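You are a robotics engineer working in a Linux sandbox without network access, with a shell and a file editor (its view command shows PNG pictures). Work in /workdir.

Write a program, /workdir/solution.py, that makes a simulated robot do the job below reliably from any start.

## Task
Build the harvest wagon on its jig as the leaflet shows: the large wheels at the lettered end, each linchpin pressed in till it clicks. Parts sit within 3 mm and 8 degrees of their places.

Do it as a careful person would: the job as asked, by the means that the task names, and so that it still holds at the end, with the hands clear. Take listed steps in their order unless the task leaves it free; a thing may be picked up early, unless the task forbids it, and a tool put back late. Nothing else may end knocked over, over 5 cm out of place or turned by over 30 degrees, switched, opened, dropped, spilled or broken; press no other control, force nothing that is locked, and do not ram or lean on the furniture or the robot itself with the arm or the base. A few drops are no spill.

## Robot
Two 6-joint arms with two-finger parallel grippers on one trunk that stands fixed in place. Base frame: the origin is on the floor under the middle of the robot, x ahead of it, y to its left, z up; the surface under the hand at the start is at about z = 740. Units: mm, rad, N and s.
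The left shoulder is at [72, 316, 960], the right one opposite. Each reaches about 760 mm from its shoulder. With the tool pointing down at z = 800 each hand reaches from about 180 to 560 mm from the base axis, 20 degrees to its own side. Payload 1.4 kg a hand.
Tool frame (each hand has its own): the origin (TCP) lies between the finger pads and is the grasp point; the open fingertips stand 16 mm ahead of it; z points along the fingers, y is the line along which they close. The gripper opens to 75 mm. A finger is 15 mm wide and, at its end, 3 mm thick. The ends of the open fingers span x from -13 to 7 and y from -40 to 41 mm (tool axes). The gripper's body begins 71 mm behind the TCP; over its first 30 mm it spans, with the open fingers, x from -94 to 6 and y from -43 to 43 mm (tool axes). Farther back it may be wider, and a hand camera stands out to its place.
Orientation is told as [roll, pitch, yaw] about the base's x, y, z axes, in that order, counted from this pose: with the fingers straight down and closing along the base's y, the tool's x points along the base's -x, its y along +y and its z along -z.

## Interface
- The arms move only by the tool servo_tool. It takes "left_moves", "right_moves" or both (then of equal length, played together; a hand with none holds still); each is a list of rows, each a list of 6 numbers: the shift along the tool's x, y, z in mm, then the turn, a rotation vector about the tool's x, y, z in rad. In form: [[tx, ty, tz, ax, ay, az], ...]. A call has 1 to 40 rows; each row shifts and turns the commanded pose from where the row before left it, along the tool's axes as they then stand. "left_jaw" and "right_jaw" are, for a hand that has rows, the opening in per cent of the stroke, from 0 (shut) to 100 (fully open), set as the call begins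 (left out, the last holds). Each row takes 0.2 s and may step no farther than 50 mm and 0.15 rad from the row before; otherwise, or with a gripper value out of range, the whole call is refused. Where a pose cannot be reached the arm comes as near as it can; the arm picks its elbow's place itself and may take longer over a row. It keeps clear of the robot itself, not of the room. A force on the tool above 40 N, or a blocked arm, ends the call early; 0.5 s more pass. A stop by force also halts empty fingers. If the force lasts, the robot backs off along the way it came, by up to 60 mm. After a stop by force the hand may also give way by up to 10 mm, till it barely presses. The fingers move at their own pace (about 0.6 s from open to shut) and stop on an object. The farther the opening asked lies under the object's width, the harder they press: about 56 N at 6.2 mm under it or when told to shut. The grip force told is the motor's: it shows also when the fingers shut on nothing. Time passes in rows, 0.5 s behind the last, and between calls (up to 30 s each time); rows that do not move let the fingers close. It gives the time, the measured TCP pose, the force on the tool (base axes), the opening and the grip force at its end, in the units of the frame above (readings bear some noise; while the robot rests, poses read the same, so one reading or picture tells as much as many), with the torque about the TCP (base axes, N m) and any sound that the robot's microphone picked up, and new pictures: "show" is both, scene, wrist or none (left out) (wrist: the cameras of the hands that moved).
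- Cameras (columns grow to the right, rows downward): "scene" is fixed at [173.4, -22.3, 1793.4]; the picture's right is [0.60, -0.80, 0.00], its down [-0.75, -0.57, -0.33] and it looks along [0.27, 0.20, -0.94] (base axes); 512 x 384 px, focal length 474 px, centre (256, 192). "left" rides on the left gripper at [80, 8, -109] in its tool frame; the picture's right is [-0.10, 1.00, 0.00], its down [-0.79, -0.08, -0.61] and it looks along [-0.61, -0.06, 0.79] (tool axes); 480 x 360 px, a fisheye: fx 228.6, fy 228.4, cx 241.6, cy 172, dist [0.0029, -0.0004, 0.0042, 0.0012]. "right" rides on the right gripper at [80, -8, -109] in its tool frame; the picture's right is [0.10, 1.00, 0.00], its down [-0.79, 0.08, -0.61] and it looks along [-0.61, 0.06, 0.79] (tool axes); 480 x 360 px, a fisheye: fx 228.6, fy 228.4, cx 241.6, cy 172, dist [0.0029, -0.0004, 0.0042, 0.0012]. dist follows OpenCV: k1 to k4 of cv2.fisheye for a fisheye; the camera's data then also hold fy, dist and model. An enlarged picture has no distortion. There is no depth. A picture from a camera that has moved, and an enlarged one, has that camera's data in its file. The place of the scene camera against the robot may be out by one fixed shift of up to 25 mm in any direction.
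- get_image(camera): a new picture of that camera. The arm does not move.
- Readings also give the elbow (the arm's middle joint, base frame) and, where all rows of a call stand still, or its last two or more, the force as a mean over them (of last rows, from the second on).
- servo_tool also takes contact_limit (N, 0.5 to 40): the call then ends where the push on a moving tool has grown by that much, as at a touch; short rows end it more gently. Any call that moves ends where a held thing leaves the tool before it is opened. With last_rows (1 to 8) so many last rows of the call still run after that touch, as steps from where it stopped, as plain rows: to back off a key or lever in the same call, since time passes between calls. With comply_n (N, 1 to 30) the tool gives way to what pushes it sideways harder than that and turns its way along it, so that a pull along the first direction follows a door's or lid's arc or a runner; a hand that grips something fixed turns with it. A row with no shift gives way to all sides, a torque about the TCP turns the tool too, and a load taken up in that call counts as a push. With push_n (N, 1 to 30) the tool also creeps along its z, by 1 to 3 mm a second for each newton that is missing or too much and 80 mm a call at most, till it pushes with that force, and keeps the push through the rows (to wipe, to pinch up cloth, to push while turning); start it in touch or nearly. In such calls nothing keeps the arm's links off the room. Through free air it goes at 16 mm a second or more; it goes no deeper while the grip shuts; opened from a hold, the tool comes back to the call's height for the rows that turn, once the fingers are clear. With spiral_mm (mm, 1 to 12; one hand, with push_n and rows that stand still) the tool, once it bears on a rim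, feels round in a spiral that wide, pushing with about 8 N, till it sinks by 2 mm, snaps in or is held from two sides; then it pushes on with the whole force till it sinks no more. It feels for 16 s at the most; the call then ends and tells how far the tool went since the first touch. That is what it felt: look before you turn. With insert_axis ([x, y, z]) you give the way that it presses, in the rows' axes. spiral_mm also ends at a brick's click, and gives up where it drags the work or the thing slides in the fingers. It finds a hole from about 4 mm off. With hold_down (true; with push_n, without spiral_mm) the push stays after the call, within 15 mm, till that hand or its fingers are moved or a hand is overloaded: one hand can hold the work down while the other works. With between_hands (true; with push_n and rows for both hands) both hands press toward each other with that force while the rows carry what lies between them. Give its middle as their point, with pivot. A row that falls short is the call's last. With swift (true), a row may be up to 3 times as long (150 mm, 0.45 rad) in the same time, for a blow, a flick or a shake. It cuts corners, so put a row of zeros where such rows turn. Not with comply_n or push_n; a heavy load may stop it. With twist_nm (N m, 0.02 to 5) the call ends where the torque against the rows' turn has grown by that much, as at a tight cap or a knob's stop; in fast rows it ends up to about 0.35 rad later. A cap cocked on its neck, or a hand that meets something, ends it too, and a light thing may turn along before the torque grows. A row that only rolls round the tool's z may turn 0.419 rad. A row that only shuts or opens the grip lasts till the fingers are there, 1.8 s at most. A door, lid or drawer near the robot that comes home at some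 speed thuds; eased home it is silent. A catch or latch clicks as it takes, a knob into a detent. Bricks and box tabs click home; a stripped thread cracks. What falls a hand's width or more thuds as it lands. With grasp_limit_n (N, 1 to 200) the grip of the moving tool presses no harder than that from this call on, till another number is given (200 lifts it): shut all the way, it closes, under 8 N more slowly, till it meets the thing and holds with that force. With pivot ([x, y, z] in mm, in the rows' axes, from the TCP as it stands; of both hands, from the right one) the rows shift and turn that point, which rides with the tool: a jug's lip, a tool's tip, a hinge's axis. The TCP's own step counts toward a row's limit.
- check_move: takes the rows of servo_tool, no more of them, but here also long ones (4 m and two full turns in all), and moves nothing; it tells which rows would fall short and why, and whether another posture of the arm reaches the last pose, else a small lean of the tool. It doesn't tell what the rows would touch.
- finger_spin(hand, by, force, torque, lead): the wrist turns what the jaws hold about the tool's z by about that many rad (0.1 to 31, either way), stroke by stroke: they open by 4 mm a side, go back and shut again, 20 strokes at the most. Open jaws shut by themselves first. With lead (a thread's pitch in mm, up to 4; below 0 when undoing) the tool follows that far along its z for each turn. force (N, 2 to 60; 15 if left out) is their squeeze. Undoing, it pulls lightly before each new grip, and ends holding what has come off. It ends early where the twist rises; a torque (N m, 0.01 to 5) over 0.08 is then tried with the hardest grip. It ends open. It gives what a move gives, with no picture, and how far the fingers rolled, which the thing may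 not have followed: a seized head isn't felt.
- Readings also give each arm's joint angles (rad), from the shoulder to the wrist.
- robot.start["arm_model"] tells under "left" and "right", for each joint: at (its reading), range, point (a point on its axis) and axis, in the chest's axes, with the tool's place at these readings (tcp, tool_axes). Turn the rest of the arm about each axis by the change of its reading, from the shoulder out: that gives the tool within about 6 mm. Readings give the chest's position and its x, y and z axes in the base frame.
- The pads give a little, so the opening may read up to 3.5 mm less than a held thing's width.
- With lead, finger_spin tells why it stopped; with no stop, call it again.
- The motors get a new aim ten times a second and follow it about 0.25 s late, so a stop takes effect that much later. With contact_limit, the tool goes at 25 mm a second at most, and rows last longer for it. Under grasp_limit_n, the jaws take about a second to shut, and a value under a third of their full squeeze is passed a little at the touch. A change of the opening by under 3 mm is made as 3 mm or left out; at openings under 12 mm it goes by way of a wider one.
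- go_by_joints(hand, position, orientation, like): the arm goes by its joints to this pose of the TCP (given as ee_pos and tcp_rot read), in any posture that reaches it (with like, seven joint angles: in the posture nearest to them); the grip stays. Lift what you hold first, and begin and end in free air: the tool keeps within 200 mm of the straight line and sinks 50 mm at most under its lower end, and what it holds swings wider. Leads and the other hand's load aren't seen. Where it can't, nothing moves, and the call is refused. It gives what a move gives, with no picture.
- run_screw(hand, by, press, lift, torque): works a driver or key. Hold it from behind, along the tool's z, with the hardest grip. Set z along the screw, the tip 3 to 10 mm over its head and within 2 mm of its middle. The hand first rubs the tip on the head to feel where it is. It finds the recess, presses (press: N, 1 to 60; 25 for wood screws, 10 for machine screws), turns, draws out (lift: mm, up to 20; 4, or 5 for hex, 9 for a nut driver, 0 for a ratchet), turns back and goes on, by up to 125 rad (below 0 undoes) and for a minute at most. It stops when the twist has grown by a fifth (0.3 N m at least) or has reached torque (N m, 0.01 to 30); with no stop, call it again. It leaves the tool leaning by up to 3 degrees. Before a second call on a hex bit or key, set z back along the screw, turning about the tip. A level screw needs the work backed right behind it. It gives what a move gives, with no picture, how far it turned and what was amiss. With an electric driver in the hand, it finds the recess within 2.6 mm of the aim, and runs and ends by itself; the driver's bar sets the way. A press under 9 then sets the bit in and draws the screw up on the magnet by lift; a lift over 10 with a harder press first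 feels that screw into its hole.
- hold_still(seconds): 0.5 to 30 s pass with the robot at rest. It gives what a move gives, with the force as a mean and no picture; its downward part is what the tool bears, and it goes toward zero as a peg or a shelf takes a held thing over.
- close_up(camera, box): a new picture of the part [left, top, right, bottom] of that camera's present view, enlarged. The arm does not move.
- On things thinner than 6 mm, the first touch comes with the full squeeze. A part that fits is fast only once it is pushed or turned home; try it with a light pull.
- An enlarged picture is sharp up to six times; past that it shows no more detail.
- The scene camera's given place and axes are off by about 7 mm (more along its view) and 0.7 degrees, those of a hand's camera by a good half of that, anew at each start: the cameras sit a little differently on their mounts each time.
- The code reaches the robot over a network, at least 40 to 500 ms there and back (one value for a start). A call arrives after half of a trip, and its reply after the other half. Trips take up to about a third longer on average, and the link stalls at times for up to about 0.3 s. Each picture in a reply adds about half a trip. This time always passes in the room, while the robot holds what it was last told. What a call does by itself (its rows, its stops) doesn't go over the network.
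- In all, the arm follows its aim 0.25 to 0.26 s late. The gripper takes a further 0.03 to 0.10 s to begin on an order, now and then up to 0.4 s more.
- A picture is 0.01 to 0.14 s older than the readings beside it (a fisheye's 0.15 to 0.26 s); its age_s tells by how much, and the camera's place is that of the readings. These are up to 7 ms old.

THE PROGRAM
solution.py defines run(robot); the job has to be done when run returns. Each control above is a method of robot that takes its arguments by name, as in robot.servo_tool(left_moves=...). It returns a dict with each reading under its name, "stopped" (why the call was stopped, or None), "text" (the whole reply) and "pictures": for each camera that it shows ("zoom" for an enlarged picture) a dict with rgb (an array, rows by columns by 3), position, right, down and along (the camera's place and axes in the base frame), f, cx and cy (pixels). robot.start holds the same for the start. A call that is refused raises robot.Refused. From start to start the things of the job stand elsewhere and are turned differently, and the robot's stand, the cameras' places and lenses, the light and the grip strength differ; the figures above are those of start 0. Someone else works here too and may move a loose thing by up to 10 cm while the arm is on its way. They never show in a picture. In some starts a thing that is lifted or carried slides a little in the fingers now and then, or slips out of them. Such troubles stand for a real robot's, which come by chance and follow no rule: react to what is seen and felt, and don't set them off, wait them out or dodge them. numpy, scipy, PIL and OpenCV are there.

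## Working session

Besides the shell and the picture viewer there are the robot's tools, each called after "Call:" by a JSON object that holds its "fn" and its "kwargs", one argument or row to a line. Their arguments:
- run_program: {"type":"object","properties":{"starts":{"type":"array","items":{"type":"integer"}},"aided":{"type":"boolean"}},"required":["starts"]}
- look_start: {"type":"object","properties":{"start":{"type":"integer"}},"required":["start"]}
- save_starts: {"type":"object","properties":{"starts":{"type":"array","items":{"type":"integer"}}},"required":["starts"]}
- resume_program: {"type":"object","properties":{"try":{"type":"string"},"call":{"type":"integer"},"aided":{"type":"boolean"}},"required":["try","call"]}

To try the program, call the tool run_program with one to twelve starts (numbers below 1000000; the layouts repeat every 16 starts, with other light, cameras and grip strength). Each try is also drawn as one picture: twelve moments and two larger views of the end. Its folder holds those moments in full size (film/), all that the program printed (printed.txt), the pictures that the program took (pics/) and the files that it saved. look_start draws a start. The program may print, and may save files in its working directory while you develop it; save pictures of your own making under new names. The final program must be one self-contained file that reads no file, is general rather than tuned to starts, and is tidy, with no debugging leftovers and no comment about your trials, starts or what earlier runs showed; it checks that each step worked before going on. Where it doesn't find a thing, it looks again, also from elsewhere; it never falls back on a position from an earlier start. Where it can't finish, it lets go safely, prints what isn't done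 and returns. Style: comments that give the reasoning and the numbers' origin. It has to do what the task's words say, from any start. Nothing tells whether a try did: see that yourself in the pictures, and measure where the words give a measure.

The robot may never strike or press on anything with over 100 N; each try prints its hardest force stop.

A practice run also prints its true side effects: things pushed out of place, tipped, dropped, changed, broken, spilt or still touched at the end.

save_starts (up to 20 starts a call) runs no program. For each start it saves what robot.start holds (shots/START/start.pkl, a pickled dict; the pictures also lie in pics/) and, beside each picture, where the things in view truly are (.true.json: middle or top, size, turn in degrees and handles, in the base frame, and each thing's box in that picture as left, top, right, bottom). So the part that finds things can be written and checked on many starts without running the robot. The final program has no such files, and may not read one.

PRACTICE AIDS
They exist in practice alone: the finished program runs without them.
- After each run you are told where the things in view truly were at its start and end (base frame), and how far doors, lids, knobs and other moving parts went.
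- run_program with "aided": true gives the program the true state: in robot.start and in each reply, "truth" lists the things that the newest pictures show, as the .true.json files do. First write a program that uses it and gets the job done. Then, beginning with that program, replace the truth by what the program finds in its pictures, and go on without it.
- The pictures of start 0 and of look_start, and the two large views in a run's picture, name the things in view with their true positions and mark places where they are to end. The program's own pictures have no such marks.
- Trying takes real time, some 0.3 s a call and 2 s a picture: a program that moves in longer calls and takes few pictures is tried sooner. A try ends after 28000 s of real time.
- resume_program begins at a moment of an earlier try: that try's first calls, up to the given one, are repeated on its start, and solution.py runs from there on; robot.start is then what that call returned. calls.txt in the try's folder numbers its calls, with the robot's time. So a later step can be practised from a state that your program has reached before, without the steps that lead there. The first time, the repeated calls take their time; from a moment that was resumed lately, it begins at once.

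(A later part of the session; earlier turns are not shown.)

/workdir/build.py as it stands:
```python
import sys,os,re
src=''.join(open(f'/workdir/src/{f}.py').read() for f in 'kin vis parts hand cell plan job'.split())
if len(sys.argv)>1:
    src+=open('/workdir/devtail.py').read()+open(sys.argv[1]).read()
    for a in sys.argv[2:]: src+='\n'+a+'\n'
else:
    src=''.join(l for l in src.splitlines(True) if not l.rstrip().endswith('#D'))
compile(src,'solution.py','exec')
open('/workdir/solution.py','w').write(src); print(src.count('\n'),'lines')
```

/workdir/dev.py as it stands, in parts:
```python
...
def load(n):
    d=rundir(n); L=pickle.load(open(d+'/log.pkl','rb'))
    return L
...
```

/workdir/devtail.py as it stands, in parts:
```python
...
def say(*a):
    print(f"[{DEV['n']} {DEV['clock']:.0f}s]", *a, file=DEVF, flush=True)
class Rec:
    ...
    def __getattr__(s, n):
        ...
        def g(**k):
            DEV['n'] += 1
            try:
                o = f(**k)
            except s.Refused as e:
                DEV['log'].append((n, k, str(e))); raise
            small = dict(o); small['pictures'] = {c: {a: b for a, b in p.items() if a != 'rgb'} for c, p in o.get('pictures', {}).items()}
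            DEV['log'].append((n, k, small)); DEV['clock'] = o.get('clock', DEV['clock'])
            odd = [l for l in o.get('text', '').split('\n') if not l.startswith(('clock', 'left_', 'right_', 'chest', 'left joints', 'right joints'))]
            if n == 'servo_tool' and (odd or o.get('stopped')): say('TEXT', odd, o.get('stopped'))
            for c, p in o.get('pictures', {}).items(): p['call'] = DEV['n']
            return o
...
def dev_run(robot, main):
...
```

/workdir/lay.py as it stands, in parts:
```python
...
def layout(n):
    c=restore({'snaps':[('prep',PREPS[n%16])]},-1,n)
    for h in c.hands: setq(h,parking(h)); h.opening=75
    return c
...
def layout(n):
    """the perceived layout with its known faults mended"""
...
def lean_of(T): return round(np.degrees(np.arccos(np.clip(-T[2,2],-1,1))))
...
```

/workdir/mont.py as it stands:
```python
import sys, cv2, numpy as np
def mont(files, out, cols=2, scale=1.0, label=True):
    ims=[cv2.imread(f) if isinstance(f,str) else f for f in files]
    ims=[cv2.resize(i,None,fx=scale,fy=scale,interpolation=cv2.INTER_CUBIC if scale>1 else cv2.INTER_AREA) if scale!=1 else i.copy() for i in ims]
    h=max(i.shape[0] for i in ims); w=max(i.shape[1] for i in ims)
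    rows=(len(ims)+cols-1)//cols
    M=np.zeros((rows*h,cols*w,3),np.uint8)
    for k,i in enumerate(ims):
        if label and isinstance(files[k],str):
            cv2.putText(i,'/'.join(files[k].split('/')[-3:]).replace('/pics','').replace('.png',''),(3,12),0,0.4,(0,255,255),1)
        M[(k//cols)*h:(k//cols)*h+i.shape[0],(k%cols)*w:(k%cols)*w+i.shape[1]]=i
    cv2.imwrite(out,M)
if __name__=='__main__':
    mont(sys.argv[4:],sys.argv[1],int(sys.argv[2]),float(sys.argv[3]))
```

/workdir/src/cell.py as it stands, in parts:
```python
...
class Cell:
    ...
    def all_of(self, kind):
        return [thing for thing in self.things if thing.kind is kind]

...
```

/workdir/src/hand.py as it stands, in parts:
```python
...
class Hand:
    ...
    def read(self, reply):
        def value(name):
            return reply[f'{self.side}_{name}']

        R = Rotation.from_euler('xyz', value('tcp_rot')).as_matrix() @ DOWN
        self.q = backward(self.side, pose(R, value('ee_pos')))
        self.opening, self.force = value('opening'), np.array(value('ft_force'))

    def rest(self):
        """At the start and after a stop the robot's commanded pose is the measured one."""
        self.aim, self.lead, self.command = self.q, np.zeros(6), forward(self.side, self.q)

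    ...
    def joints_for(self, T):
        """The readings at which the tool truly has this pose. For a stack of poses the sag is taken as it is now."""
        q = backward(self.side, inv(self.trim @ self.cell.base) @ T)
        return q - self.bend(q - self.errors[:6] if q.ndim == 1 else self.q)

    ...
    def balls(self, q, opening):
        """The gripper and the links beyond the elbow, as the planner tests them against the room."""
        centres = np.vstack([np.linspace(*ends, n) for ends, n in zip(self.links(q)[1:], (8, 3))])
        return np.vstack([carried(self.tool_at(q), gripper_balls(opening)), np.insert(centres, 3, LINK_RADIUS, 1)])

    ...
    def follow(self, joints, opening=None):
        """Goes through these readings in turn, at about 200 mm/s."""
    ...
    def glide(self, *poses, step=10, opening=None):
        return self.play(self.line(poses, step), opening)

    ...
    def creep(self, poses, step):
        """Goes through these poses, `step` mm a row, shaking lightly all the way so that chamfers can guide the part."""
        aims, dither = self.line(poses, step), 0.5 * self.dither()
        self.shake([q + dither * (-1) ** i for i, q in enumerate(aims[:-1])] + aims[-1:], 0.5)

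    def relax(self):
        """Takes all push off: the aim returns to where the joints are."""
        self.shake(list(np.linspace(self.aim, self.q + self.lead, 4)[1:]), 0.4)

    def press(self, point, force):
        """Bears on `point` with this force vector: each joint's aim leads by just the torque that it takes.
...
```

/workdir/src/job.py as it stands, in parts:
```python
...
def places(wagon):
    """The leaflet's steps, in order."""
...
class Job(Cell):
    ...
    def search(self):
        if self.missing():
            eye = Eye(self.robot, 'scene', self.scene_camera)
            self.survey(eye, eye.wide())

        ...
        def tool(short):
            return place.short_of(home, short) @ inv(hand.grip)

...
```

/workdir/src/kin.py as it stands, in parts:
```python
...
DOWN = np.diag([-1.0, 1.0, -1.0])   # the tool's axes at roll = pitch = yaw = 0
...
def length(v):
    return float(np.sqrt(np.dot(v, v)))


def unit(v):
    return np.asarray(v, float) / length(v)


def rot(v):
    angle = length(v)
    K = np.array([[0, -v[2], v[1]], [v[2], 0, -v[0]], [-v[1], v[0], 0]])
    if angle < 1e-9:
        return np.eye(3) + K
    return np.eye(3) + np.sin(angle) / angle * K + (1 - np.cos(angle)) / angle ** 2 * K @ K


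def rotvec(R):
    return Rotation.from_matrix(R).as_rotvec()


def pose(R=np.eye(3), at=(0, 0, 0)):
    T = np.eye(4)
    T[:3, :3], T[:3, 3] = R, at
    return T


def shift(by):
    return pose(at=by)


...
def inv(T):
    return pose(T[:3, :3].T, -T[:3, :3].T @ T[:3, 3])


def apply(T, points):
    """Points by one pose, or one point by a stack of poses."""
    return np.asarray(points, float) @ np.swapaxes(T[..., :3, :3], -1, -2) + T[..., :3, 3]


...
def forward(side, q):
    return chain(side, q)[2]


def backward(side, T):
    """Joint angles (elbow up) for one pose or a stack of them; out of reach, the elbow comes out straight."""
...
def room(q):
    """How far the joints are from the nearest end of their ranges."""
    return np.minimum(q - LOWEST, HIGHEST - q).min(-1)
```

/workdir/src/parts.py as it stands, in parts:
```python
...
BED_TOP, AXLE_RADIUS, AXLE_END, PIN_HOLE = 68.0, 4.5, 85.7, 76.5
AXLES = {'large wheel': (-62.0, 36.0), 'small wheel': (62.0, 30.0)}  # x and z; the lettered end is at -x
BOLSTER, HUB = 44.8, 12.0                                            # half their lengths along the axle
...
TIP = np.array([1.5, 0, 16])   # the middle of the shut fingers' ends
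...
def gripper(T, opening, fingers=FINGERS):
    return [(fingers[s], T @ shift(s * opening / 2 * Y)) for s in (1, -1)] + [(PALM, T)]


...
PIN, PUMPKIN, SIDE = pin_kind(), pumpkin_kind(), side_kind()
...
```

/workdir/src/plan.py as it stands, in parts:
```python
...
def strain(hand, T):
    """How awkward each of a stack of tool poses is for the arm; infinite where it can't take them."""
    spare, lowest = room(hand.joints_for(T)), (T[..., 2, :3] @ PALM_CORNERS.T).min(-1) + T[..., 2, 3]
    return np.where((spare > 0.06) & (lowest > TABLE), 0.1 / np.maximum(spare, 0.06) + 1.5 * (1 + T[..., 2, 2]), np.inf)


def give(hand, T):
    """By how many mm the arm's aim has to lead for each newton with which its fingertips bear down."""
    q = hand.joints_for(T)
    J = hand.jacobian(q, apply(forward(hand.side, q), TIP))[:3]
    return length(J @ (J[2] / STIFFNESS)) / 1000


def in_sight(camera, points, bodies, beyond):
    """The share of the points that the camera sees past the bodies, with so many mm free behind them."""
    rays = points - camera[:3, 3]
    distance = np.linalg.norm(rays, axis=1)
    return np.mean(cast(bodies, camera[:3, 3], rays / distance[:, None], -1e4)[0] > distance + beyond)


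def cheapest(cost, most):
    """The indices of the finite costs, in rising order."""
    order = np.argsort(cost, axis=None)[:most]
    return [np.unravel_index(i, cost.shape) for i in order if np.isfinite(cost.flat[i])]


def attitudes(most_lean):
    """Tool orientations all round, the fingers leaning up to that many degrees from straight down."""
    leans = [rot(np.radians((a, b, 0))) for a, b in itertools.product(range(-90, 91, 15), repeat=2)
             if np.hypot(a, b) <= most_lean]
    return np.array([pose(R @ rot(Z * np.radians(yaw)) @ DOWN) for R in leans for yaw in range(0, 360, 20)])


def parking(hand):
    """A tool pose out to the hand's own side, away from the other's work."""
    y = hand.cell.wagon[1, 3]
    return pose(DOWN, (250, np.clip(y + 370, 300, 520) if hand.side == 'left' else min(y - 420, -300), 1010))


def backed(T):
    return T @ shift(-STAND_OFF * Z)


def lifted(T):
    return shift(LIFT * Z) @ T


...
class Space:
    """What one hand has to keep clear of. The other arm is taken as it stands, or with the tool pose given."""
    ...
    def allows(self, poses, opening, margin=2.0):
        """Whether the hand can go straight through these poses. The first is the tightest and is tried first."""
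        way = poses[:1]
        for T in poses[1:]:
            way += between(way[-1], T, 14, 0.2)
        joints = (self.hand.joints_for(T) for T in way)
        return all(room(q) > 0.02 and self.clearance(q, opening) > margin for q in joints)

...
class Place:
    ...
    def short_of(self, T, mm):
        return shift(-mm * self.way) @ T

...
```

```bash
cd /workdir; export OMP_NUM_THREADS=1; cat > t18.py <<'EOF'
from lay import *
for n in map(int,sys.argv[1:]):
  c=layout(n); PL=places(c.wagon); out=[]
  for k in range(8):
    place=PL[k]
    if place.counter:
        holder,placer=c.hands[::-1] if place.on_left else c.hands
        s=1 if place.on_left else -1; x0=AXLES['large wheel' if k<4 else 'small wheel'][0]
        spots=[apply(c.wagon,(x,-s*36,BED_TOP)) for x in (-75,-50,-10,10,50,70) if (x*0.8+x0)/1.8*np.sign(x0)<42]
        poses=np.concatenate([shift(spot) @ attitudes(50) @ shift(-TIP) for spot in spots])
        st=strain(holder,poses); ok=np.nonzero(np.isfinite(st))[0]; gv=np.full(len(poses),np.inf); gv[ok]=[give(holder,poses[i]) for i in ok]
        pin = apply(place.short_of(place.pose, place.depth + 6), PIN.balls[:, :3]); S=Space(holder,parking(placer))
        tools=PIN.alike[::2, None] @ np.array([g.tool for g in PIN.grasps]); PP=(place.pose@tools).reshape(-1,4,4)
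        sp=strain(placer,PP); ok=np.nonzero(np.isfinite(sp))[0]; gp=np.full(len(PP),np.inf); gp[ok]=[give(placer,PP[i]) for i in ok]
        S2=Space(placer,parking(holder)); cand=[]
        for i, in cheapest(gp,2000):
            if S2.allows([PP[i],backed(shift(8*Z)@PP[i])],18): cand.append(i)
            if len(cand)>40: break
        best={}
        for i, in cheapest(gv,1500):
            T,cam=poses[i],poses[i]@holder.mount
            if not S.allows([shift(10*Z)@T,lifted(T)],0,5): continue
            best.setdefault('free',round(gv[i],1))
            see=unit(pin[0]-cam[:3,3])@cam[:3,2]>.7 and in_sight(cam,pin,gripper(T,0),0)>.9
            if 'both' in best and not see: continue
            sp_=Space(placer,T,None,10); j=next((j for j in cand[:40:3] if sp_.allows([PP[j],backed(shift(8*Z)@PP[j])],18)),None)
            if j is not None:
                best.setdefault('both',(round(gv[i],1),round(gp[j],1)))
                if see: best['see']=(round(gv[i],1),round(gp[j],1),lean_of(T),lean_of(PP[j])); break
        out.append(f"P{gp[cand[0]]:.1f} H{best.get('free')} both{best.get('both')} see{best.get('see')}".replace('np.float64','').replace('(','').replace(')','').replace(', ',','))
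    th=min((t for t in c.all_of(place.kind) if not t.mounted),key=lambda t:length(t.centre-place.pose[:3,3])); th.pose=place.pose; th.mounted=True
  print(n,' | '.join(out),flush=True)
EOF
(timeout 560 python3 t18.py 0 2 4 6 8 10 12 14 > v/o1.txt 2>&1 &  timeout 560 python3 t18.py 1 3 5 7 9 11 13 15 > v/o2.txt 2>&1; wait); cat v/o1.txt v/o2.txt
```

```text
0 P2.7 H7.5 both7.7,4.2 see7.7,4.2,34,30 | P5.5 H2.8 both2.8,5.6 see2.8,5.6,0,45 | P3.8 H5.9 both5.9,4.1 see5.9,4.1,30,30 | P9.9 H2.1 both2.1,9.9 see2.1,9.9,21,45
2 P1.8 H6.5 both6.5,2.7 see6.5,2.7,21,45 | P4.9 H2.2 both2.2,5.1 see2.3,5.1,0,45 | P3.0 H4.9 both4.9,3.2 see5.0,3.2,15,30 | P7.2 H1.6 both1.6,7.2 see1.7,7.4,0,45
Traceback (most recent call last):
  File "/workdir/t18.py", line 30, in <module>
    out.append(f"P{gp[cand[0]]:.1f} H{best.get('free')} both{best.get('both')} see{best.get('see')}".replace('np.float64','').replace('(','').replace(')','').replace(', ',','))
                      ~~~~^^^
IndexError: list index out of range
1 P2.3 H9.1 both9.1,3.8 see9.1,3.8,47,30 | P6.3 H2.7 both2.7,6.8 see2.7,6.8,0,30 | P3.7 H7.4 both7.4,3.7 see7.4,3.7,21,0 | P10.6 H2.0 both2.0,10.6 see2.0,10.6,0,45
3 P2.6 H7.4 both7.4,2.6 see7.4,2.6,45,0 | P4.6 H2.8 both2.8,5.6 see2.8,5.6,0,45 | P3.8 H5.7 both5.7,4.0 see5.8,4.0,21,30 | P8.7 H2.1 both2.1,8.7 see2.1,8.7,21,60
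5 P3.0 H9.0 both9.0,3.0 see9.0,3.0,45,0 | P6.7 H3.3 both3.3,7.2 see3.3,7.2,0,30 | P5.3 H7.3 both7.3,5.8 see7.3,5.3,47,30 | P11.2 H2.6 both2.6,11.2 see2.6,11.2,21,45
7 P2.4 H9.2 both9.2,2.4 see9.2,2.4,45,0 | P6.7 H2.7 both2.7,7.7 see2.7,7.7,0,45 | P3.7 H7.7 both7.7,3.7 see7.7,3.7,30,0 | P10.1 H2.0 both2.0,10.1 see2.0,10.1,21,60
9 P2.8 H4.9 both4.9,3.2 see5.5,3.2,30,15 | P4.1 H3.2 both3.2,4.2 see3.2,4.2,0,15 | P4.4 H3.6 both3.6,5.8 see3.6,5.8,21,30 | P6.1 H2.5 both2.5,7.0 see2.5,7.0,15,45
11 P3.2 H9.2 both9.2,3.2 see9.2,3.2,45,0 | P6.6 H3.3 both3.3,6.6 see3.3,6.6,0,15 | P5.3 H7.4 both7.4,5.6 see7.5,5.3,47,0 | P10.9 H2.6 both2.6,10.9 see2.6,10.9,21,45
13 P2.4 H3.8 both3.8,4.3 see4.1,2.7,21,15 | P3.8 H2.6 both2.6,3.8 see2.6,3.8,0,45 | P3.5 H3.0 both3.0,4.5 see3.1,4.5,15,45 | P4.7 H2.0 both2.0,5.8 see2.1,5.8,0,45
15 P2.1 H6.2 both6.2,3.4 see6.2,3.4,15,45 | P4.6 H2.2 both2.2,5.1 see2.2,5.1,0,45 | P3.2 H4.7 both4.7,3.4 see4.8,3.4,15,30 | P6.8 H1.6 both1.6,6.8 see1.8,7.1,21,45
```

```bash
cd /workdir; cat e_blk.py; ls runs | tail -12; for d in runs/026*/; do echo $d; grep -v "fit \|settle" $d/dev.txt | cut -c1-200 | tail -70; done
```

```text
def main(job):
    h=job.hands[1]; job.wagon=shift((480,171,740))
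    for lean,az,yaw in ((45,90,0),(45,45,45),(55,70,100),(35,70,0),(30,180,0)):
        R=turn(Z,az)@turn(Y,-lean)@turn(Z,yaw-az)@pose(DOWN)
        T=shift((400,-150,740))@R@shift(-TIP)
        if room(h.joints_for(T))<.05: say('skip',lean,az,yaw); continue
        h.follow([h.joints_for(shift(110*Z)@T)],0); h.glide(shift(15*Z)@T); h.creep([shift(-12*Z)@T],2)
        try:
            for F in range(6,37,2):
                h.press(apply(h.tool,TIP),-F*Z); M=forward('right',h.q)
                last=(F,round(length(h.command[:3,3]-M[:3,3])),round(length(rotvec((h.command@inv(M))[:3,:3])),3),(h.aim-h.q).round(3),h.force[2]); cmd=h.command
                if F%8==0: say('  ',*last)
            say('held',lean,az,yaw,*last); h.relax()
        except Trouble as e: say('BLOCK',lean,az,yaw,'last ok',*last)
        h.glide(shift(110*Z)@T)
def run(robot): dev_run(robot,main)
023_start31
024_start16
024_start20
024_start21
024_start22
024_start24
024_start25
024_start26
024_start27
024_start28
025_start0
026_start0
runs/026_start0/
[5 13s]    8 29 0.105 [ 0.    0.03  0.01 -0.03  0.1  -0.03] 8.7
[9 16s]    16 59 0.21 [-0.    0.07  0.03 -0.06  0.21 -0.05] 13.4
[13 20s]    24 86 0.318 [ 0.    0.1   0.04 -0.09  0.31 -0.07] 23.4
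[17 24s]    32 112 0.423 [ 0.    0.13  0.05 -0.11  0.41 -0.1 ] 30.6
[19 26s] held 45 90 0 36 123 0.475 [ 0.01  0.15  0.05 -0.13  0.46 -0.12] 35.3
[26 45s]    8 48 0.161 [ 0.    0.03  0.02  0.1   0.03 -0.  ] 9.5
[30 49s]    16 92 0.317 [-0.    0.07  0.04  0.21  0.06 -0.01] 17.2
[34 53s] TEXT ['stops so far: 1', 'stopped in row 1 (right hand): the arm was blocked (hand on something outside); the commanded pose is now the measured one'] stopped in row 1 (right hand): the arm w
[34 53s] BLOCK 45 45 45 last ok 22 125 0.432 [-0.01  0.09  0.06  0.28  0.08 -0.01] 21.3
[35 56s] TEXT ['stops so far: 1'] None
[36 59s] TEXT ['stops so far: 1'] None
[37 62s] TEXT ['stops so far: 1'] None
[38 66s] TEXT ['stops so far: 1'] None
[39 68s] TEXT ['stops so far: 1'] None
[40 69s] TEXT ['stops so far: 1'] None
[40 69s]    8 38 0.146 [-0.01  0.04  0.02  0.06  0.06  0.02] 4.9
[41 70s] TEXT ['stops so far: 1'] None
[42 71s] TEXT ['stops so far: 1'] None
[43 72s] TEXT ['stops so far: 1'] None
[44 74s] TEXT ['stops so far: 2', 'stopped in row 1 (right hand): the arm was blocked (hand on something outside); the commanded pose is now the measured one'] stopped in row 1 (right hand): the arm w
[44 74s] BLOCK 55 70 100 last ok 14 67 0.263 [-0.    0.05  0.03  0.13  0.12  0.03] 8.9
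[45 77s] TEXT ['stops so far: 2'] None
[46 80s] TEXT ['stops so far: 2'] None
[47 83s] TEXT ['stops so far: 2'] None
[48 88s] TEXT ['stops so far: 2'] None
[49 89s] TEXT ['stops so far: 2'] None
[50 90s] TEXT ['stops so far: 2'] None
[50 90s]    8 26 0.09 [ 0.    0.03  0.02 -0.    0.08 -0.04] 11.7
[51 91s] TEXT ['stops so far: 2'] None
[52 92s] TEXT ['stops so far: 2'] None
[53 93s] TEXT ['stops so far: 2'] None
[54 94s] TEXT ['stops so far: 2'] None
[54 94s]    16 52 0.19 [ 0.    0.06  0.02  0.01  0.17 -0.06] 16.9
[55 95s] TEXT ['stops so far: 2'] None
[56 96s] TEXT ['stops so far: 2'] None
[57 96s] TEXT ['stops so far: 2'] None
[58 97s] TEXT ['stops so far: 2'] None
[58 97s]    24 78 0.283 [-0.    0.09  0.04  0.01  0.25 -0.08] 26.5
[59 98s] TEXT ['stops so far: 2'] None
[60 99s] TEXT ['stops so far: 2'] None
[61 100s] TEXT ['stops so far: 2'] None
[62 101s] TEXT ['stops so far: 2'] None
[62 101s]    32 102 0.389 [ 0.    0.12  0.05  0.02  0.35 -0.08] 32.7
[63 102s] TEXT ['stops so far: 2'] None
[64 103s] TEXT ['stops so far: 2'] None
[64 103s] held 35 70 0 36 115 0.441 [ 0.    0.14  0.06  0.02  0.39 -0.09] 36.4
[65 106s] TEXT ['stops so far: 2'] None
[66 109s] TEXT ['stops so far: 2'] None
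[66 109s] skip 30 180 0
[66 109s] real 50 cpu 1 pictures 0
```

```bash
cd /workdir; export OMP_NUM_THREADS=1; cat > t19.py <<'EOF'
from dev import *
import glob
for d in sorted(glob.glob('runs/02[1-6]_*'))+sorted(glob.glob('runs/018*')):
    try: L=pickle.load(open(d+'/log.pkl','rb'))['log']
    except Exception: continue
    cmd={}; prev=None
    def meas(o,s): return pose(Rotation.from_euler('xyz',o[s+'_tcp_rot']).as_matrix()@DOWN,o[s+'_ee_pos'])
    for n,(name,k,o) in enumerate(L):
        if not isinstance(o,dict): continue
        if name=='servo_tool':
            for s in ('left','right'):
                if s+'_moves' in k:
                    if s not in cmd: cmd[s]=meas(prev,s) if prev else None
                    if cmd[s] is None: del cmd[s]; continue
                    c0=cmd[s]; cs=[]
                    for r in k[s+'_moves']: cmd[s]=cmd[s]@pose(rot(np.array(r[3:])),r[:3]); cs.append(cmd[s])
                    if o['stopped']:
                        M=meas(prev,s); import re
                        row=int(re.search(r'row (\d+)',o['text']).group(1)); C=cs[row-1]
                        print(d[5:],n+1,s,'row',row,'/',len(cs),'before',round(length(c0[:3,3]-M[:3,3])),'at',round(length(C[:3,3]-M[:3,3])),round(length(rotvec((C@inv(M))[:3,:3])),2),'dq',backward(s,C)-backward(s,M),'room',round(room(backward(s,C)),2),'z',round(C[2,3]),'F',prev[s+'_ft_force'],o['stopped'][-95:-45], 'dt',round(o['clock']-prev['clock'],1))
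                        cmd[s]=meas(o,s)
        if 'left_ee_pos' in o: prev=o
EOF
python3 t19.py | cut -c1-260
```

```text
024_start16 149 right row 1 / 1 before 100 at 123 0.35 dq [-0.    0.12  0.06  0.16  0.1  -0.04] room 0.47 z 723 F [0.8, 1.0, 12.1] d): the arm was blocked (hand on something outside dt 1.5
024_start21 155 right row 2 / 2 before 91 at 119 0.32 dq [-0.    0.1   0.05  0.16  0.12 -0.05] room 0.58 z 718 F [0.6, 0.1, 9.4] d): the arm was blocked (hand on something outside dt 1.5
024_start27 185 right row 1 / 1 before 91 at 120 0.33 dq [ 0.    0.1   0.06  0.16  0.12 -0.04] room 0.62 z 718 F [-2.8, -2.1, 10.0] d): the arm was blocked (hand on something outside dt 1.3
026_start0 34 right row 1 / 1 before 124 at 136 0.48 dq [-0.    0.09  0.06  0.32  0.1  -0.  ] room 0.41 z 683 F [-0.6, -1.3, 21.3] d): the arm was blocked (hand on something outside dt 1.4
026_start0 44 right row 1 / 1 before 67 at 77 0.3 dq [0.   0.06 0.03 0.16 0.14 0.02] room 0.4 z 702 F [3.7, 4.6, 8.9] d): the arm was blocked (hand on something outside dt 1.4
```

```bash
cd /workdir
cat > e_blk.py <<'EOF'
def main(job):
    h=job.hands[0]; job.wagon=shift((480,171,740)); r=job.hands[1]
    r.follow([r.joints_for(pose(DOWN,(250,-480,1000)))])
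    def state():
        M=forward('left',h.q); return (round(length(h.command[:3,3]-M[:3,3])),round(length(rotvec((h.command@inv(M))[:3,:3])),2),(backward('left',h.command)-h.q).round(2),h.force.round(0),(h.tool[:3,3]-P0).round(0))
    h.follow([h.joints_for(pose(DOWN,(330,100,1020)))],0)
    rng=np.random.default_rng(SEED); A=attitudes(45); poses=shift((400,-150,740))@A@shift(-TIP); ok=[T for T in poses[np.isfinite(strain(h,poses))] if room(h.joints_for(shift(110*Z)@T))>.05]
    ok.sort(key=lambda T:give(h,T)); say(len(ok))
    for n,f in enumerate((0,.15,.3,.5,.7,.9,0,0,.3,.3,0,.3)):
        T=ok[int(f*len(ok))]; mode='steps' if n<6 else ('ramp','push')[n%2] if n<10 else 'ffpush'
        h.follow([h.joints_for(shift(110*Z)@T)],0); h.glide(shift(15*Z)@T); h.creep([shift(-12*Z)@T],2); P0=h.tool[:3,3]
        tag=(mode,round(np.degrees(np.arccos(-T[2,2]))),round(give(h,T),1)); last=None
        try:
            if mode=='steps':
                for F in np.arange(6,34,1.5):
                    h.press(apply(h.tool,TIP),-F*Z); last=(F,*state())
            elif mode=='ramp':
                h.press(apply(h.tool,TIP),-28*Z); last=(28,*state())
            else:
                if mode=='ffpush': h.press(apply(h.tool,TIP),-10*Z)
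                for k in range(3):
                    o=job.robot.servo_tool(left_moves=[[0]*6]*3,push_n=26,insert_axis=(forward('left',h.q)[:3,:3].T@-Z).round(3).tolist()); job.read(o); say('   push',h.force,(h.tool[:3,3]-P0).round(0))
                    if o['stopped']: break
                o=job.robot.hold_still(seconds=1); job.read(o); say('   after',h.force)
                h.rest(); job.read(job.robot.servo_tool(left_moves=[[*(forward('left',h.q)[:3,:3].T@(30*Z)).tolist(),0,0,0]]*2)); say('   up',h.force,(h.tool[:3,3]-P0).round(0))
                o=job.robot.go_by_joints(hand='left',position=[400,-150,880],orientation=Rotation.from_matrix(T[:3,:3]@DOWN).as_euler('xyz').tolist()); job.read(o); h.rest(); continue
            say('HELD',tag,*last); h.relax()
        except Trouble as e: say('BLOCK',tag,'last ok',last and last[0],*(last or [0])[1:])
        except job.robot.Refused as e: say('REFUSED',e); h.rest()
        h.glide(shift(110*Z)@T)
SEED=0
def run(robot): dev_run(robot,main)
EOF
sed -i "s/'left joints', 'right joints'))\]/'left joints', 'right joints', 'stops so far'))]/" devtail.py; python3 build.py e_blk.py
```

```text
1797 lines
```

Call:
{"fn": "run_program", "kwargs": {
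  "starts": [0]
}}

```text
start 0: the program ran to its end; ended at 6 s after 2 calls; force stops 0; side effects: none; picture: runs/027_start0/film.png
truly, at the start (base frame, mm): large wheel middle [469.0, 406.0, 775.0], turned 160.0 degrees; small wheel middle [572.0, 368.0, 769.0], turned -20.0 degrees; stake side middle [544.0, 442.0, 769.0], turned -110.0 degrees; large wheel middle [410.0, 33.0, 775.0], turned 178.0 degrees; small wheel middle [520.0, 30.0, 769.0], turned -2.0 degrees; stake side middle [466.0, -28.0, 769.0], turned -92.0 degrees; wagon pumpkin middle [507.0, -170.0, 766.0], turned -131.0 degrees; linchpin middle [299.0, 202.0, 757.0], turned -98.0 degrees; linchpin middle [436.0, 300.0, 745.0], turned -118.0 degrees; linchpin middle [351.0, 225.0, 745.0], turned -82.0 degrees; linchpin middle [321.0, 61.0, 745.0], turned 103.0 degrees; brown kit box inner wall middle [430.0, -318.0, 741.0], turned to 0.0 degrees (shut 90.0, open 0.0); brown kit box wall top middle [430.0, -345.0, 741.0], turned to -0.0 degrees (shut 90.0, open 0.0); brown kit box front wall middle [430.0, -373.0, 741.0], turned to -0.0 degrees (shut 90.0, open 0.0); brown kit box right front ear middle [319.0, -371.0, 741.0], turned to -0.0 degrees (shut 90.0, open 0.0); brown kit box left front ear middle [541.0, -371.0, 741.0], turned to -0.0 degrees (shut 90.0, open 0.0)
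truly, at the end (base frame, mm): large wheel middle [469.0, 406.0, 775.0], turned 160.0 degrees; small wheel middle [572.0, 368.0, 769.0], turned -20.0 degrees; stake side middle [544.0, 442.0, 769.0], turned -110.0 degrees; large wheel middle [410.0, 33.0, 775.0], turned 178.0 degrees; small wheel middle [520.0, 30.0, 769.0], turned -2.0 degrees; stake side middle [466.0, -28.0, 769.0], turned -92.0 degrees; wagon pumpkin middle [507.0, -170.0, 766.0], turned -131.0 degrees; linchpin middle [299.0, 202.0, 757.0], turned -98.0 degrees; linchpin middle [351.0, 225.0, 745.0], turned -82.0 degrees; linchpin middle [321.0, 61.0, 745.0], turned 103.0 degrees; wagon bed middle [508.0, 170.0, 805.0], turned -90.0 degrees; brown kit box right side middle [319.0, -478.0, 741.0], turned to 0.0 degrees (shut 90.0, open 0.0); linchpin block middle [296.0, 180.0, 748.0], turned -98.0 degrees; brown kit box right back ear middle [320.0, -584.0, 741.0], turned to 0.0 degrees (shut 90.0, open 0.0); brown kit box right front ear middle [319.0, -371.0, 741.0], turned to -0.0 degrees (shut 90.0, open 0.0); brown kit box middle [430.0, -478.0, 741.0], turned 180.0 degrees
truly, parts that move: brown kit box inner wall turns from 90 (shut) to 0 (open) degrees: 0 at the start, 0 to 0 on the way, 0 at the end; brown kit box wall top turns from 90 (shut) to 0 (open) degrees: -0 at the start, -0 to -0 on the way, -0 at the end; brown kit box front wall turns from 90 (shut) to 0 (open) degrees: -0 at the start, -0 to -0 on the way, -0 at the end; brown kit box right front ear turns from 90 (shut) to 0 (open) degrees: -0 at the start, -0 to -0 on the way, -0 at the end; brown kit box left front ear turns from 90 (shut) to 0 (open) degrees: -0 at the start, -0 to -0 on the way, -0 at the end;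 brown kit box right side turns from 90 (shut) to 0 (open) degrees: 0 at the start, 0 to 0 on the way, 0 at the end; brown kit box right back ear turns from 90 (shut) to 0 (open) degrees: 0 at the start, 0 to 0 on the way, 0 at the end; brown kit box back wall turns from 90 (shut) to 0 (open) degrees: -0 at the start, -0 to -0 on the way, -0 at the end
CRASH <run_path>.Trouble: the left arm stopped: out of reach
```

```bash
cd /workdir; cut -c1-330 runs/027*/dev.txt
```

```text
[2 6s] TEXT ['left hand out of reach, approached as far as the arm can: row 13 (row 13: joint 4 at its end (1 is at the shoulder); short by 19.0 mm and 0.0 rad)'] None
[2 6s] Traceback (most recent call last):
  File "solution.py", line 1759, in dev_run
    main(job)
    ~~~~^^^^^
  File "solution.py", line 1771, in main
    h.follow([h.joints_for(pose(DOWN,(330,100,1020)))],0)
    ~~~~~~~~^^^^^^^^^^^^^^^^^^^^^^^^^^^^^^^^^^^^^^^^^^^^^
  File "solution.py", line 783, in follow
    self.play(aims[1:], opening)
    ~~~~~~~~~^^^^^^^^^^^^^^^^^^^
  File "solution.py", line 767, in play
    raise Trouble(f"the {self.side} arm stopped: {reply['stopped'] or 'out of reach'}")
<run_path>.Trouble: the left arm stopped: out of reach

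[2 6s] real 3 cpu 1 pictures 0
```

```bash
cd /workdir; sed -i 's/(330,100,1020)/(330,100,920)/; s/(250,-480,1000)/(250,-480,950)/' e_blk.py; python3 build.py e_blk.py
```

```text
1797 lines
```

Call:
{"fn": "run_program", "kwargs": {
  "starts": [0]
}}

```text
start 0: the program ran to its end; ended at 98 s after 52 calls; force stops 0; side effects: none; picture: runs/028_start0/film.png
truly, at the start (base frame, mm): large wheel middle [469.0, 406.0, 775.0], turned 160.0 degrees; small wheel middle [572.0, 368.0, 769.0], turned -20.0 degrees; stake side middle [544.0, 442.0, 769.0], turned -110.0 degrees; large wheel middle [410.0, 33.0, 775.0], turned 178.0 degrees; small wheel middle [520.0, 30.0, 769.0], turned -2.0 degrees; stake side middle [466.0, -28.0, 769.0], turned -92.0 degrees; wagon pumpkin middle [507.0, -170.0, 766.0], turned -131.0 degrees; linchpin middle [299.0, 202.0, 757.0], turned -98.0 degrees; linchpin middle [436.0, 300.0, 745.0], turned -118.0 degrees; linchpin middle [351.0, 225.0, 745.0], turned -82.0 degrees; linchpin middle [321.0, 61.0, 745.0], turned 103.0 degrees; brown kit box inner wall middle [430.0, -318.0, 741.0], turned to 0.0 degrees (shut 90.0, open 0.0); brown kit box wall top middle [430.0, -345.0, 741.0], turned to -0.0 degrees (shut 90.0, open 0.0); brown kit box front wall middle [430.0, -373.0, 741.0], turned to -0.0 degrees (shut 90.0, open 0.0); brown kit box right front ear middle [319.0, -371.0, 741.0], turned to -0.0 degrees (shut 90.0, open 0.0); brown kit box left front ear middle [541.0, -371.0, 741.0], turned to -0.0 degrees (shut 90.0, open 0.0)
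truly, at the end (base frame, mm): large wheel middle [469.0, 406.0, 775.0], turned 160.0 degrees; small wheel middle [572.0, 368.0, 769.0], turned -20.0 degrees; stake side middle [544.0, 442.0, 769.0], turned -110.0 degrees; large wheel middle [410.0, 33.0, 775.0], turned 178.0 degrees; small wheel middle [520.0, 30.0, 769.0], turned -2.0 degrees; stake side middle [466.0, -28.0, 769.0], turned -92.0 degrees; wagon pumpkin middle [507.0, -170.0, 766.0], turned -131.0 degrees; linchpin middle [299.0, 202.0, 757.0], turned -98.0 degrees; linchpin middle [436.0, 300.0, 745.0], turned -118.0 degrees; linchpin middle [351.0, 225.0, 745.0], turned -82.0 degrees; linchpin middle [321.0, 61.0, 745.0], turned 103.0 degrees; wheel rack middle [467.0, 1.0, 748.0], turned -92.0 degrees; brown kit box right side middle [319.0, -478.0, 741.0], turned to 0.0 degrees (shut 90.0, open 0.0); brown kit box right back ear middle [320.0, -584.0, 741.0], turned to 0.0 degrees (shut 90.0, open 0.0); brown kit box inner wall middle [430.0, -318.0, 741.0], turned to 0.0 degrees (shut 90.0, open 0.0); brown kit box right front ear middle [319.0, -371.0, 741.0], turned to -0.0 degrees (shut 90.0, open 0.0)
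truly, parts that move: brown kit box inner wall turns from 90 (shut) to 0 (open) degrees: 0 at the start, 0 to 0 on the way, 0 at the end; brown kit box wall top turns from 90 (shut) to 0 (open) degrees: -0 at the start, -0 to -0 on the way, -0 at the end; brown kit box front wall turns from 90 (shut) to 0 (open) degrees: -0 at the start, -0 to -0 on the way, -0 at the end; brown kit box right front ear turns from 90 (shut) to 0 (open) degrees: -0 at the start, -0 to -0 on the way, -0 at the end; brown kit box left front ear turns from 90 (shut) to 0 (open) degrees: -0 at the start, -0 to -0 on the way, -0 at the end; brown kit box right side turns from 90 (shut) to 0 (open) degrees: 0 at the start, 0 to 0 on the way, 0 at the end; brown kit box right back ear turns from 90 (shut) to 0 (open) degrees: 0 at the start, 0 to 0 on the way, 0 at the end; brown kit box back wall turns from 90 (shut) to 0 (open) degrees: -0 at the start, -0 to -0 on the way, -0 at the end
CRASH <run_path>.Trouble: the left arm stopped: stopped in row 29 (left hand): the arm was blocked (hand on something outside); the commanded pose is now the measured one
```

```bash
cd /workdir; cut -c1-330 runs/028*/dev.txt
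```

```text
[2 6s] 89
[20 32s] TEXT ['stopped in row 1 (left hand): the arm was blocked (hand on something outside); the commanded pose is now the measured one'] stopped in row 1 (left hand): the arm was blocked (hand on something outside); the commanded pose is now the measured one
[20 32s] BLOCK ('steps', 30, 6.6) last ok 25.5 155 0.41 [-0.    0.17  0.09  0.14 -0.1  -0.  ] [ 3. -3. 25.] [-11.   0.  -9.]
[33 55s] TEXT ['stopped in row 1 (left hand): the arm was blocked (hand on something outside); the commanded pose is now the measured one'] stopped in row 1 (left hand): the arm was blocked (hand on something outside); the commanded pose is now the measured one
[33 55s] BLOCK ('steps', 45, 7.1) last ok 16.5 109 0.31 [-0.    0.12  0.02  0.11 -0.22  0.05] [ 1.  2. 19.] [-7. -1. -6.]
[48 81s] TEXT ['left hand out of reach, approached as far as the arm can: row 2 (row 2: joint 6 at its end (1 is at the shoulder); short by 5.0 mm and 0.017 rad)'] None
[48 81s] BLOCK ('steps', 34, 7.5) last ok 19.5 115 0.3 [0.   0.11 0.11 0.   0.18 0.04] [-4.  6. 24.] [-0.  1. -8.]
[52 98s] TEXT ['stopped in row 29 (left hand): the arm was blocked (hand on something outside); the commanded pose is now the measured one'] stopped in row 29 (left hand): the arm was blocked (hand on something outside); the commanded pose is now the measured one
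[52 98s] Traceback (most recent call last):
  File "solution.py", line 1759, in dev_run
    main(job)
    ~~~~^^^^^
  File "solution.py", line 1776, in main
    h.follow([h.joints_for(shift(110*Z)@T)],0); h.glide(shift(15*Z)@T); h.creep([shift(-12*Z)@T],2); P0=h.tool[:3,3]
                                                                        ~~~~~~~^^^^^^^^^^^^^^^^^^^^
  File "solution.py", line 822, in creep
    self.shake([q + dither * (-1) ** i for i, q in enumerate(aims[:-1])] + aims[-1:], 0.5)
    ~~~~~~~~~~^^^^^^^^^^^^^^^^^^^^^^^^^^^^^^^^^^^^^^^^^^^^^^^^^^^^^^^^^^^^^^^^^^^^^^^^^^^^
  File "solution.py", line 806, in shake
    self.play(list(before) + [aim + dither * (1 - i / n) * (-1) ** i for i in range(n + 1)])
    ~~~~~~~~~^^^^^^^^^^^^^^^^^^^^^^^^^^^^^^^^^^^^^^^^^^^^^^^^^^^^^^^^^^^^^^^^^^^^^^^^^^^^^^^
  File "solution.py", line 767, in play
    raise Trouble(f"the {self.side} arm stopped: {reply['stopped'] or 'out of reach'}")
<run_path>.Trouble: the left arm stopped: stopped in row 29 (left hand): the arm was blocked (hand on something outside); the commanded pose is now the measured one

[52 98s] real 57 cpu 1 pictures 0
```

```bash
cd /workdir; export OMP_NUM_THREADS=1; cat > t20.py <<'EOF'
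from dev import *
import re
L=pickle.load(open(sys.argv[1]+'/log.pkl','rb'))['log']; s=sys.argv[2]
def meas(o,s): return pose(Rotation.from_euler('xyz',o[s+'_tcp_rot']).as_matrix()@DOWN,o[s+'_ee_pos'])
cmd=None; prev=None
for n,(name,k,o) in enumerate(L):
    if name=='servo_tool' and s+'_moves' in k and prev:
        if cmd is None: cmd=meas(prev,s)
        cs=[]
        for r in k[s+'_moves']: cmd=cmd@pose(rot(np.array(r[3:])),r[:3]); cs.append(cmd)
        if o['stopped']: cmd=cs[int(re.search(r'row (\d+)',o['text']).group(1))-1]
        M=meas(o,s)
        if int(sys.argv[3])<=n+1<=int(sys.argv[4]): print(n+1,len(cs),f"{o['clock']-prev['clock']:.1f}s",'at',M[:3,3],'lead',(cmd[:3,3]-M[:3,3]).round(0),round(length(rotvec((cmd@inv(M))[:3,:3])),2),'F',o[s+'_ft_force'],'M',o[s+'_wrist_torque'],'STOP'*bool(o['stopped']))
        if o['stopped'] or 'out of reach' in o['text']: cmd=M
    if isinstance(o,dict) and 'left_ee_pos' in o: prev=o
EOF
python3 t20.py runs/028_start0 left 4 52
```

```text
4 10 2.7s at [ 394.2 -154.   782.4] lead [ 1.  1. -5.] 0.01 F [4.2, -7.9, 0.0] M [0.05, 0.04, 0.01] 
5 25 5.8s at [ 395.4 -154.2  766.2] lead [  0.   1. -15.] 0.01 F [-3.2, 4.1, 4.6] M [0.01, 0.04, -0.01] 
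6 2 1.2s at [ 393.1 -154.5  764.8] lead [-13.  17. -29.] 0.09 F [-5.7, 11.3, 6.1] M [-0.07, 0.02, -0.03] 
7 1 0.9s at [ 391.5 -155.7  765. ] lead [-18.  22. -37.] 0.13 F [4.8, -4.5, 4.6] M [0.08, 0.03, -0.08] 
8 1 0.9s at [ 391.5 -155.5  764.3] lead [-24.  26. -44.] 0.15 F [1.3, -3.7, 9.5] M [-0.03, 0.05, -0.03] 
9 1 0.9s at [ 391.  -155.4  763.8] lead [-28.  31. -51.] 0.17 F [2.1, -5.0, 10.2] M [0.11, 0.0, 0.05] 
10 1 0.9s at [ 390.2 -156.   763.8] lead [-31.  37. -58.] 0.2 F [6.0, -9.0, 10.7] M [0.05, 0.12, 0.02] 
11 1 0.9s at [ 390.5 -155.1  762.8] lead [-37.  41. -64.] 0.22 F [1.6, -4.1, 15.0] M [-0.02, -0.04, 0.01] 
12 1 0.9s at [ 389.4 -155.1  762.5] lead [-40.  47. -70.] 0.25 F [2.5, -4.1, 13.7] M [0.03, 0.07, -0.04] 
13 1 0.9s at [ 389.  -154.5  761.7] lead [-46.  52. -76.] 0.28 F [0.0, -1.0, 17.2] M [-0.01, 0.01, 0.06] 
14 1 1.0s at [ 387.6 -155.1  761.4] lead [-49.  59. -83.] 0.3 F [3.2, -3.5, 18.2] M [0.11, 0.05, -0.06] 
15 1 0.9s at [ 388.  -154.1  760.6] lead [-55.  62. -88.] 0.32 F [-1.0, 3.4, 19.7] M [0.07, -0.04, 0.0] 
16 1 0.9s at [ 387.9 -153.5  759.6] lead [-59.  68. -93.] 0.34 F [-0.5, 1.4, 22.0] M [0.05, -0.08, 0.04] 
17 1 0.9s at [ 385.6 -153.6  758.2] lead [-62.  74. -98.] 0.37 F [1.0, -0.6, 22.7] M [0.04, 0.06, -0.02] 
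18 1 0.9s at [ 385.1 -153.9  757.8] lead [ -67.   79. -103.] 0.39 F [3.7, -3.9, 23.6] M [0.09, 0.06, -0.06] 
19 1 1.0s at [ 384.8 -153.9  757.2] lead [ -72.   85. -108.] 0.41 F [2.6, -2.8, 25.0] M [0.09, 0.05, -0.01] 
20 1 1.4s at [ 393.5 -156.   766.9] lead [ -86.   92. -123.] 0.48 F [-1.0, 1.5, 0.2] M [-0.03, -0.13, 0.07] STOP
21 11 2.9s at [ 389.9 -150.3  862. ] lead [ 5. -1. 11.] 0.04 F [3.2, -6.5, 0.4] M [0.01, 0.01, 0.01] 
22 16 4.1s at [ 386.2 -150.8  853.5] lead [ 3. -2. 16.] 0.05 F [4.9, -15.3, -0.7] M [0.04, 0.12, 0.06] 
23 8 2.3s at [ 383.1 -151.8  765.1] lead [ 7. -3.  9.] 0.05 F [-2.9, 7.1, 1.3] M [-0.01, 0.1, -0.02] 
24 19 4.5s at [ 383.6 -151.3  763.1] lead [  7.  -4. -16.] 0.04 F [-1.2, -2.5, 4.6] M [0.0, -0.04, -0.02] 
25 2 1.1s at [ 380.9 -152.7  761.9] lead [-11.  11. -35.] 0.11 F [4.0, -10.7, 3.9] M [0.05, -0.08, 0.04] 
26 1 0.9s at [ 380.  -153.6  761.2] lead [-17.  14. -44.] 0.13 F [3.2, -8.2, 6.9] M [-0.02, -0.07, 0.09] 
27 1 0.9s at [ 378.9 -153.6  760.2] lead [-21.  16. -52.] 0.16 F [1.4, -4.1, 9.2] M [0.0, -0.09, -0.01] 
28 1 1.1s at [ 378.6 -153.7  759.9] lead [-26.  20. -61.] 0.19 F [2.8, -9.5, 10.6] M [0.03, -0.17, 0.09] 
29 1 0.9s at [ 377.6 -153.7  759. ] lead [-29.  24. -69.] 0.21 F [3.9, -3.8, 11.4] M [0.1, -0.17, -0.01] 
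30 1 0.9s at [ 377.4 -154.   758.8] lead [-34.  29. -78.] 0.25 F [3.2, -8.1, 12.8] M [-0.07, -0.04, 0.05] 
31 1 0.9s at [ 377.2 -153.6  757.8] lead [-39.  33. -85.] 0.28 F [2.5, -6.4, 15.4] M [-0.07, -0.15, 0.03] 
32 1 1.0s at [ 376.3 -152.8  756.8] lead [-43.  37. -93.] 0.31 F [1.2, 2.0, 19.0] M [-0.02, -0.28, 0.07] 
33 1 1.4s at [ 384.  -152.7  768.5] lead [ -56.   43. -113.] 0.39 F [2.0, -2.9, 0.4] M [-0.03, -0.1, 0.05] STOP
34 11 2.9s at [ 384.7 -153.2  852.3] lead [ 5. -0. 17.] 0.05 F [1.2, -4.7, -0.1] M [-0.05, -0.07, -0.02] 
35 13 3.3s at [ 397.8 -143.9  853.8] lead [ 6. -0. 18.] 0.06 F [-1.6, 0.9, 0.6] M [0.01, -0.04, 0.01] 
36 8 2.3s at [ 395.1 -146.   768.1] lead [9. 1. 8.] 0.06 F [0.3, -0.4, 1.7] M [0.03, 0.06, -0.02] 
37 20 4.8s at [ 392.4 -146.3  763.1] lead [ 12.   1. -14.] 0.09 F [0.8, 1.6, 9.6] M [0.12, 0.07, 0.0] 
38 4 1.6s at [ 390.5 -145.3  761.5] lead [ -9.  21. -30.] 0.1 F [-8.0, 7.6, 11.0] M [-0.04, 0.06, 0.06] 
39 2 1.1s at [ 390.4 -144.5  760.6] lead [-13.  26. -37.] 0.14 F [-5.4, 7.7, 12.3] M [-0.03, -0.02, 0.01] 
40 1 0.9s at [ 391.2 -143.9  759.7] lead [-16.  32. -44.] 0.16 F [-7.0, 7.6, 14.2] M [0.01, 0.04, 0.08] 
41 2 1.1s at [ 391.1 -143.9  759.3] lead [-17.  37. -52.] 0.18 F [-1.3, 3.6, 13.3] M [0.05, 0.02, 0.03] 
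42 2 1.1s at [ 391.  -143.8  758.5] lead [-18.  41. -58.] 0.21 F [-0.6, 3.0, 14.8] M [-0.03, 0.08, 0.02] 
43 1 1.0s at [ 391.4 -144.   757.9] lead [-20.  46. -65.] 0.22 F [-1.4, 2.3, 17.9] M [0.06, -0.01, 0.0] 
44 2 1.1s at [ 391.5 -143.9  757.1] lead [-21.  51. -72.] 0.24 F [-0.8, 3.1, 18.4] M [0.06, 0.07, 0.03] 
45 2 1.2s at [ 391.  -143.4  755.2] lead [-21.  54. -77.] 0.27 F [8.1, -3.7, 19.0] M [0.17, 0.14, 0.01] 
46 2 1.2s at [ 391.7 -144.2  755.3] lead [-23.  60. -86.] 0.28 F [-0.2, 1.1, 21.6] M [0.03, 0.04, -0.02] 
47 1 1.1s at [ 392.  -144.7  755.3] lead [-24.  64. -92.] 0.3 F [-4.4, 6.3, 23.6] M [-0.04, 0.03, -0.05] 
48 2 1.1s at [ 391.6 -144.4  753.8] lead [-25.  68. -97.] 0.32 F [6.5, -2.9, 22.7] M [0.09, 0.12, -0.08] 
49 12 3.2s at [ 377.9 -120.6  763.8] lead [ 26. -23. 108.] 0.3 F [7.5, -7.5, -1.4] M [-0.17, 0.0, -0.06] 
50 24 5.5s at [363.2 -99.4 763.7] lead [ 32. -49. 109.] 0.41 F [1.5, -0.4, 2.0] M [0.09, 0.06, -0.01] 
51 9 2.5s at [362.5 -96.7 758.2] lead [ 33. -53.  19.] 0.39 F [-8.3, -2.0, 30.9] M [0.51, 0.22, 0.17] 
52 40 6.4s at [360.5 -90.8 767.3] lead [ 29. -51. -18.] 0.42 F [0.2, -0.7, 2.1] M [0.18, -0.04, -0.06] STOP
```

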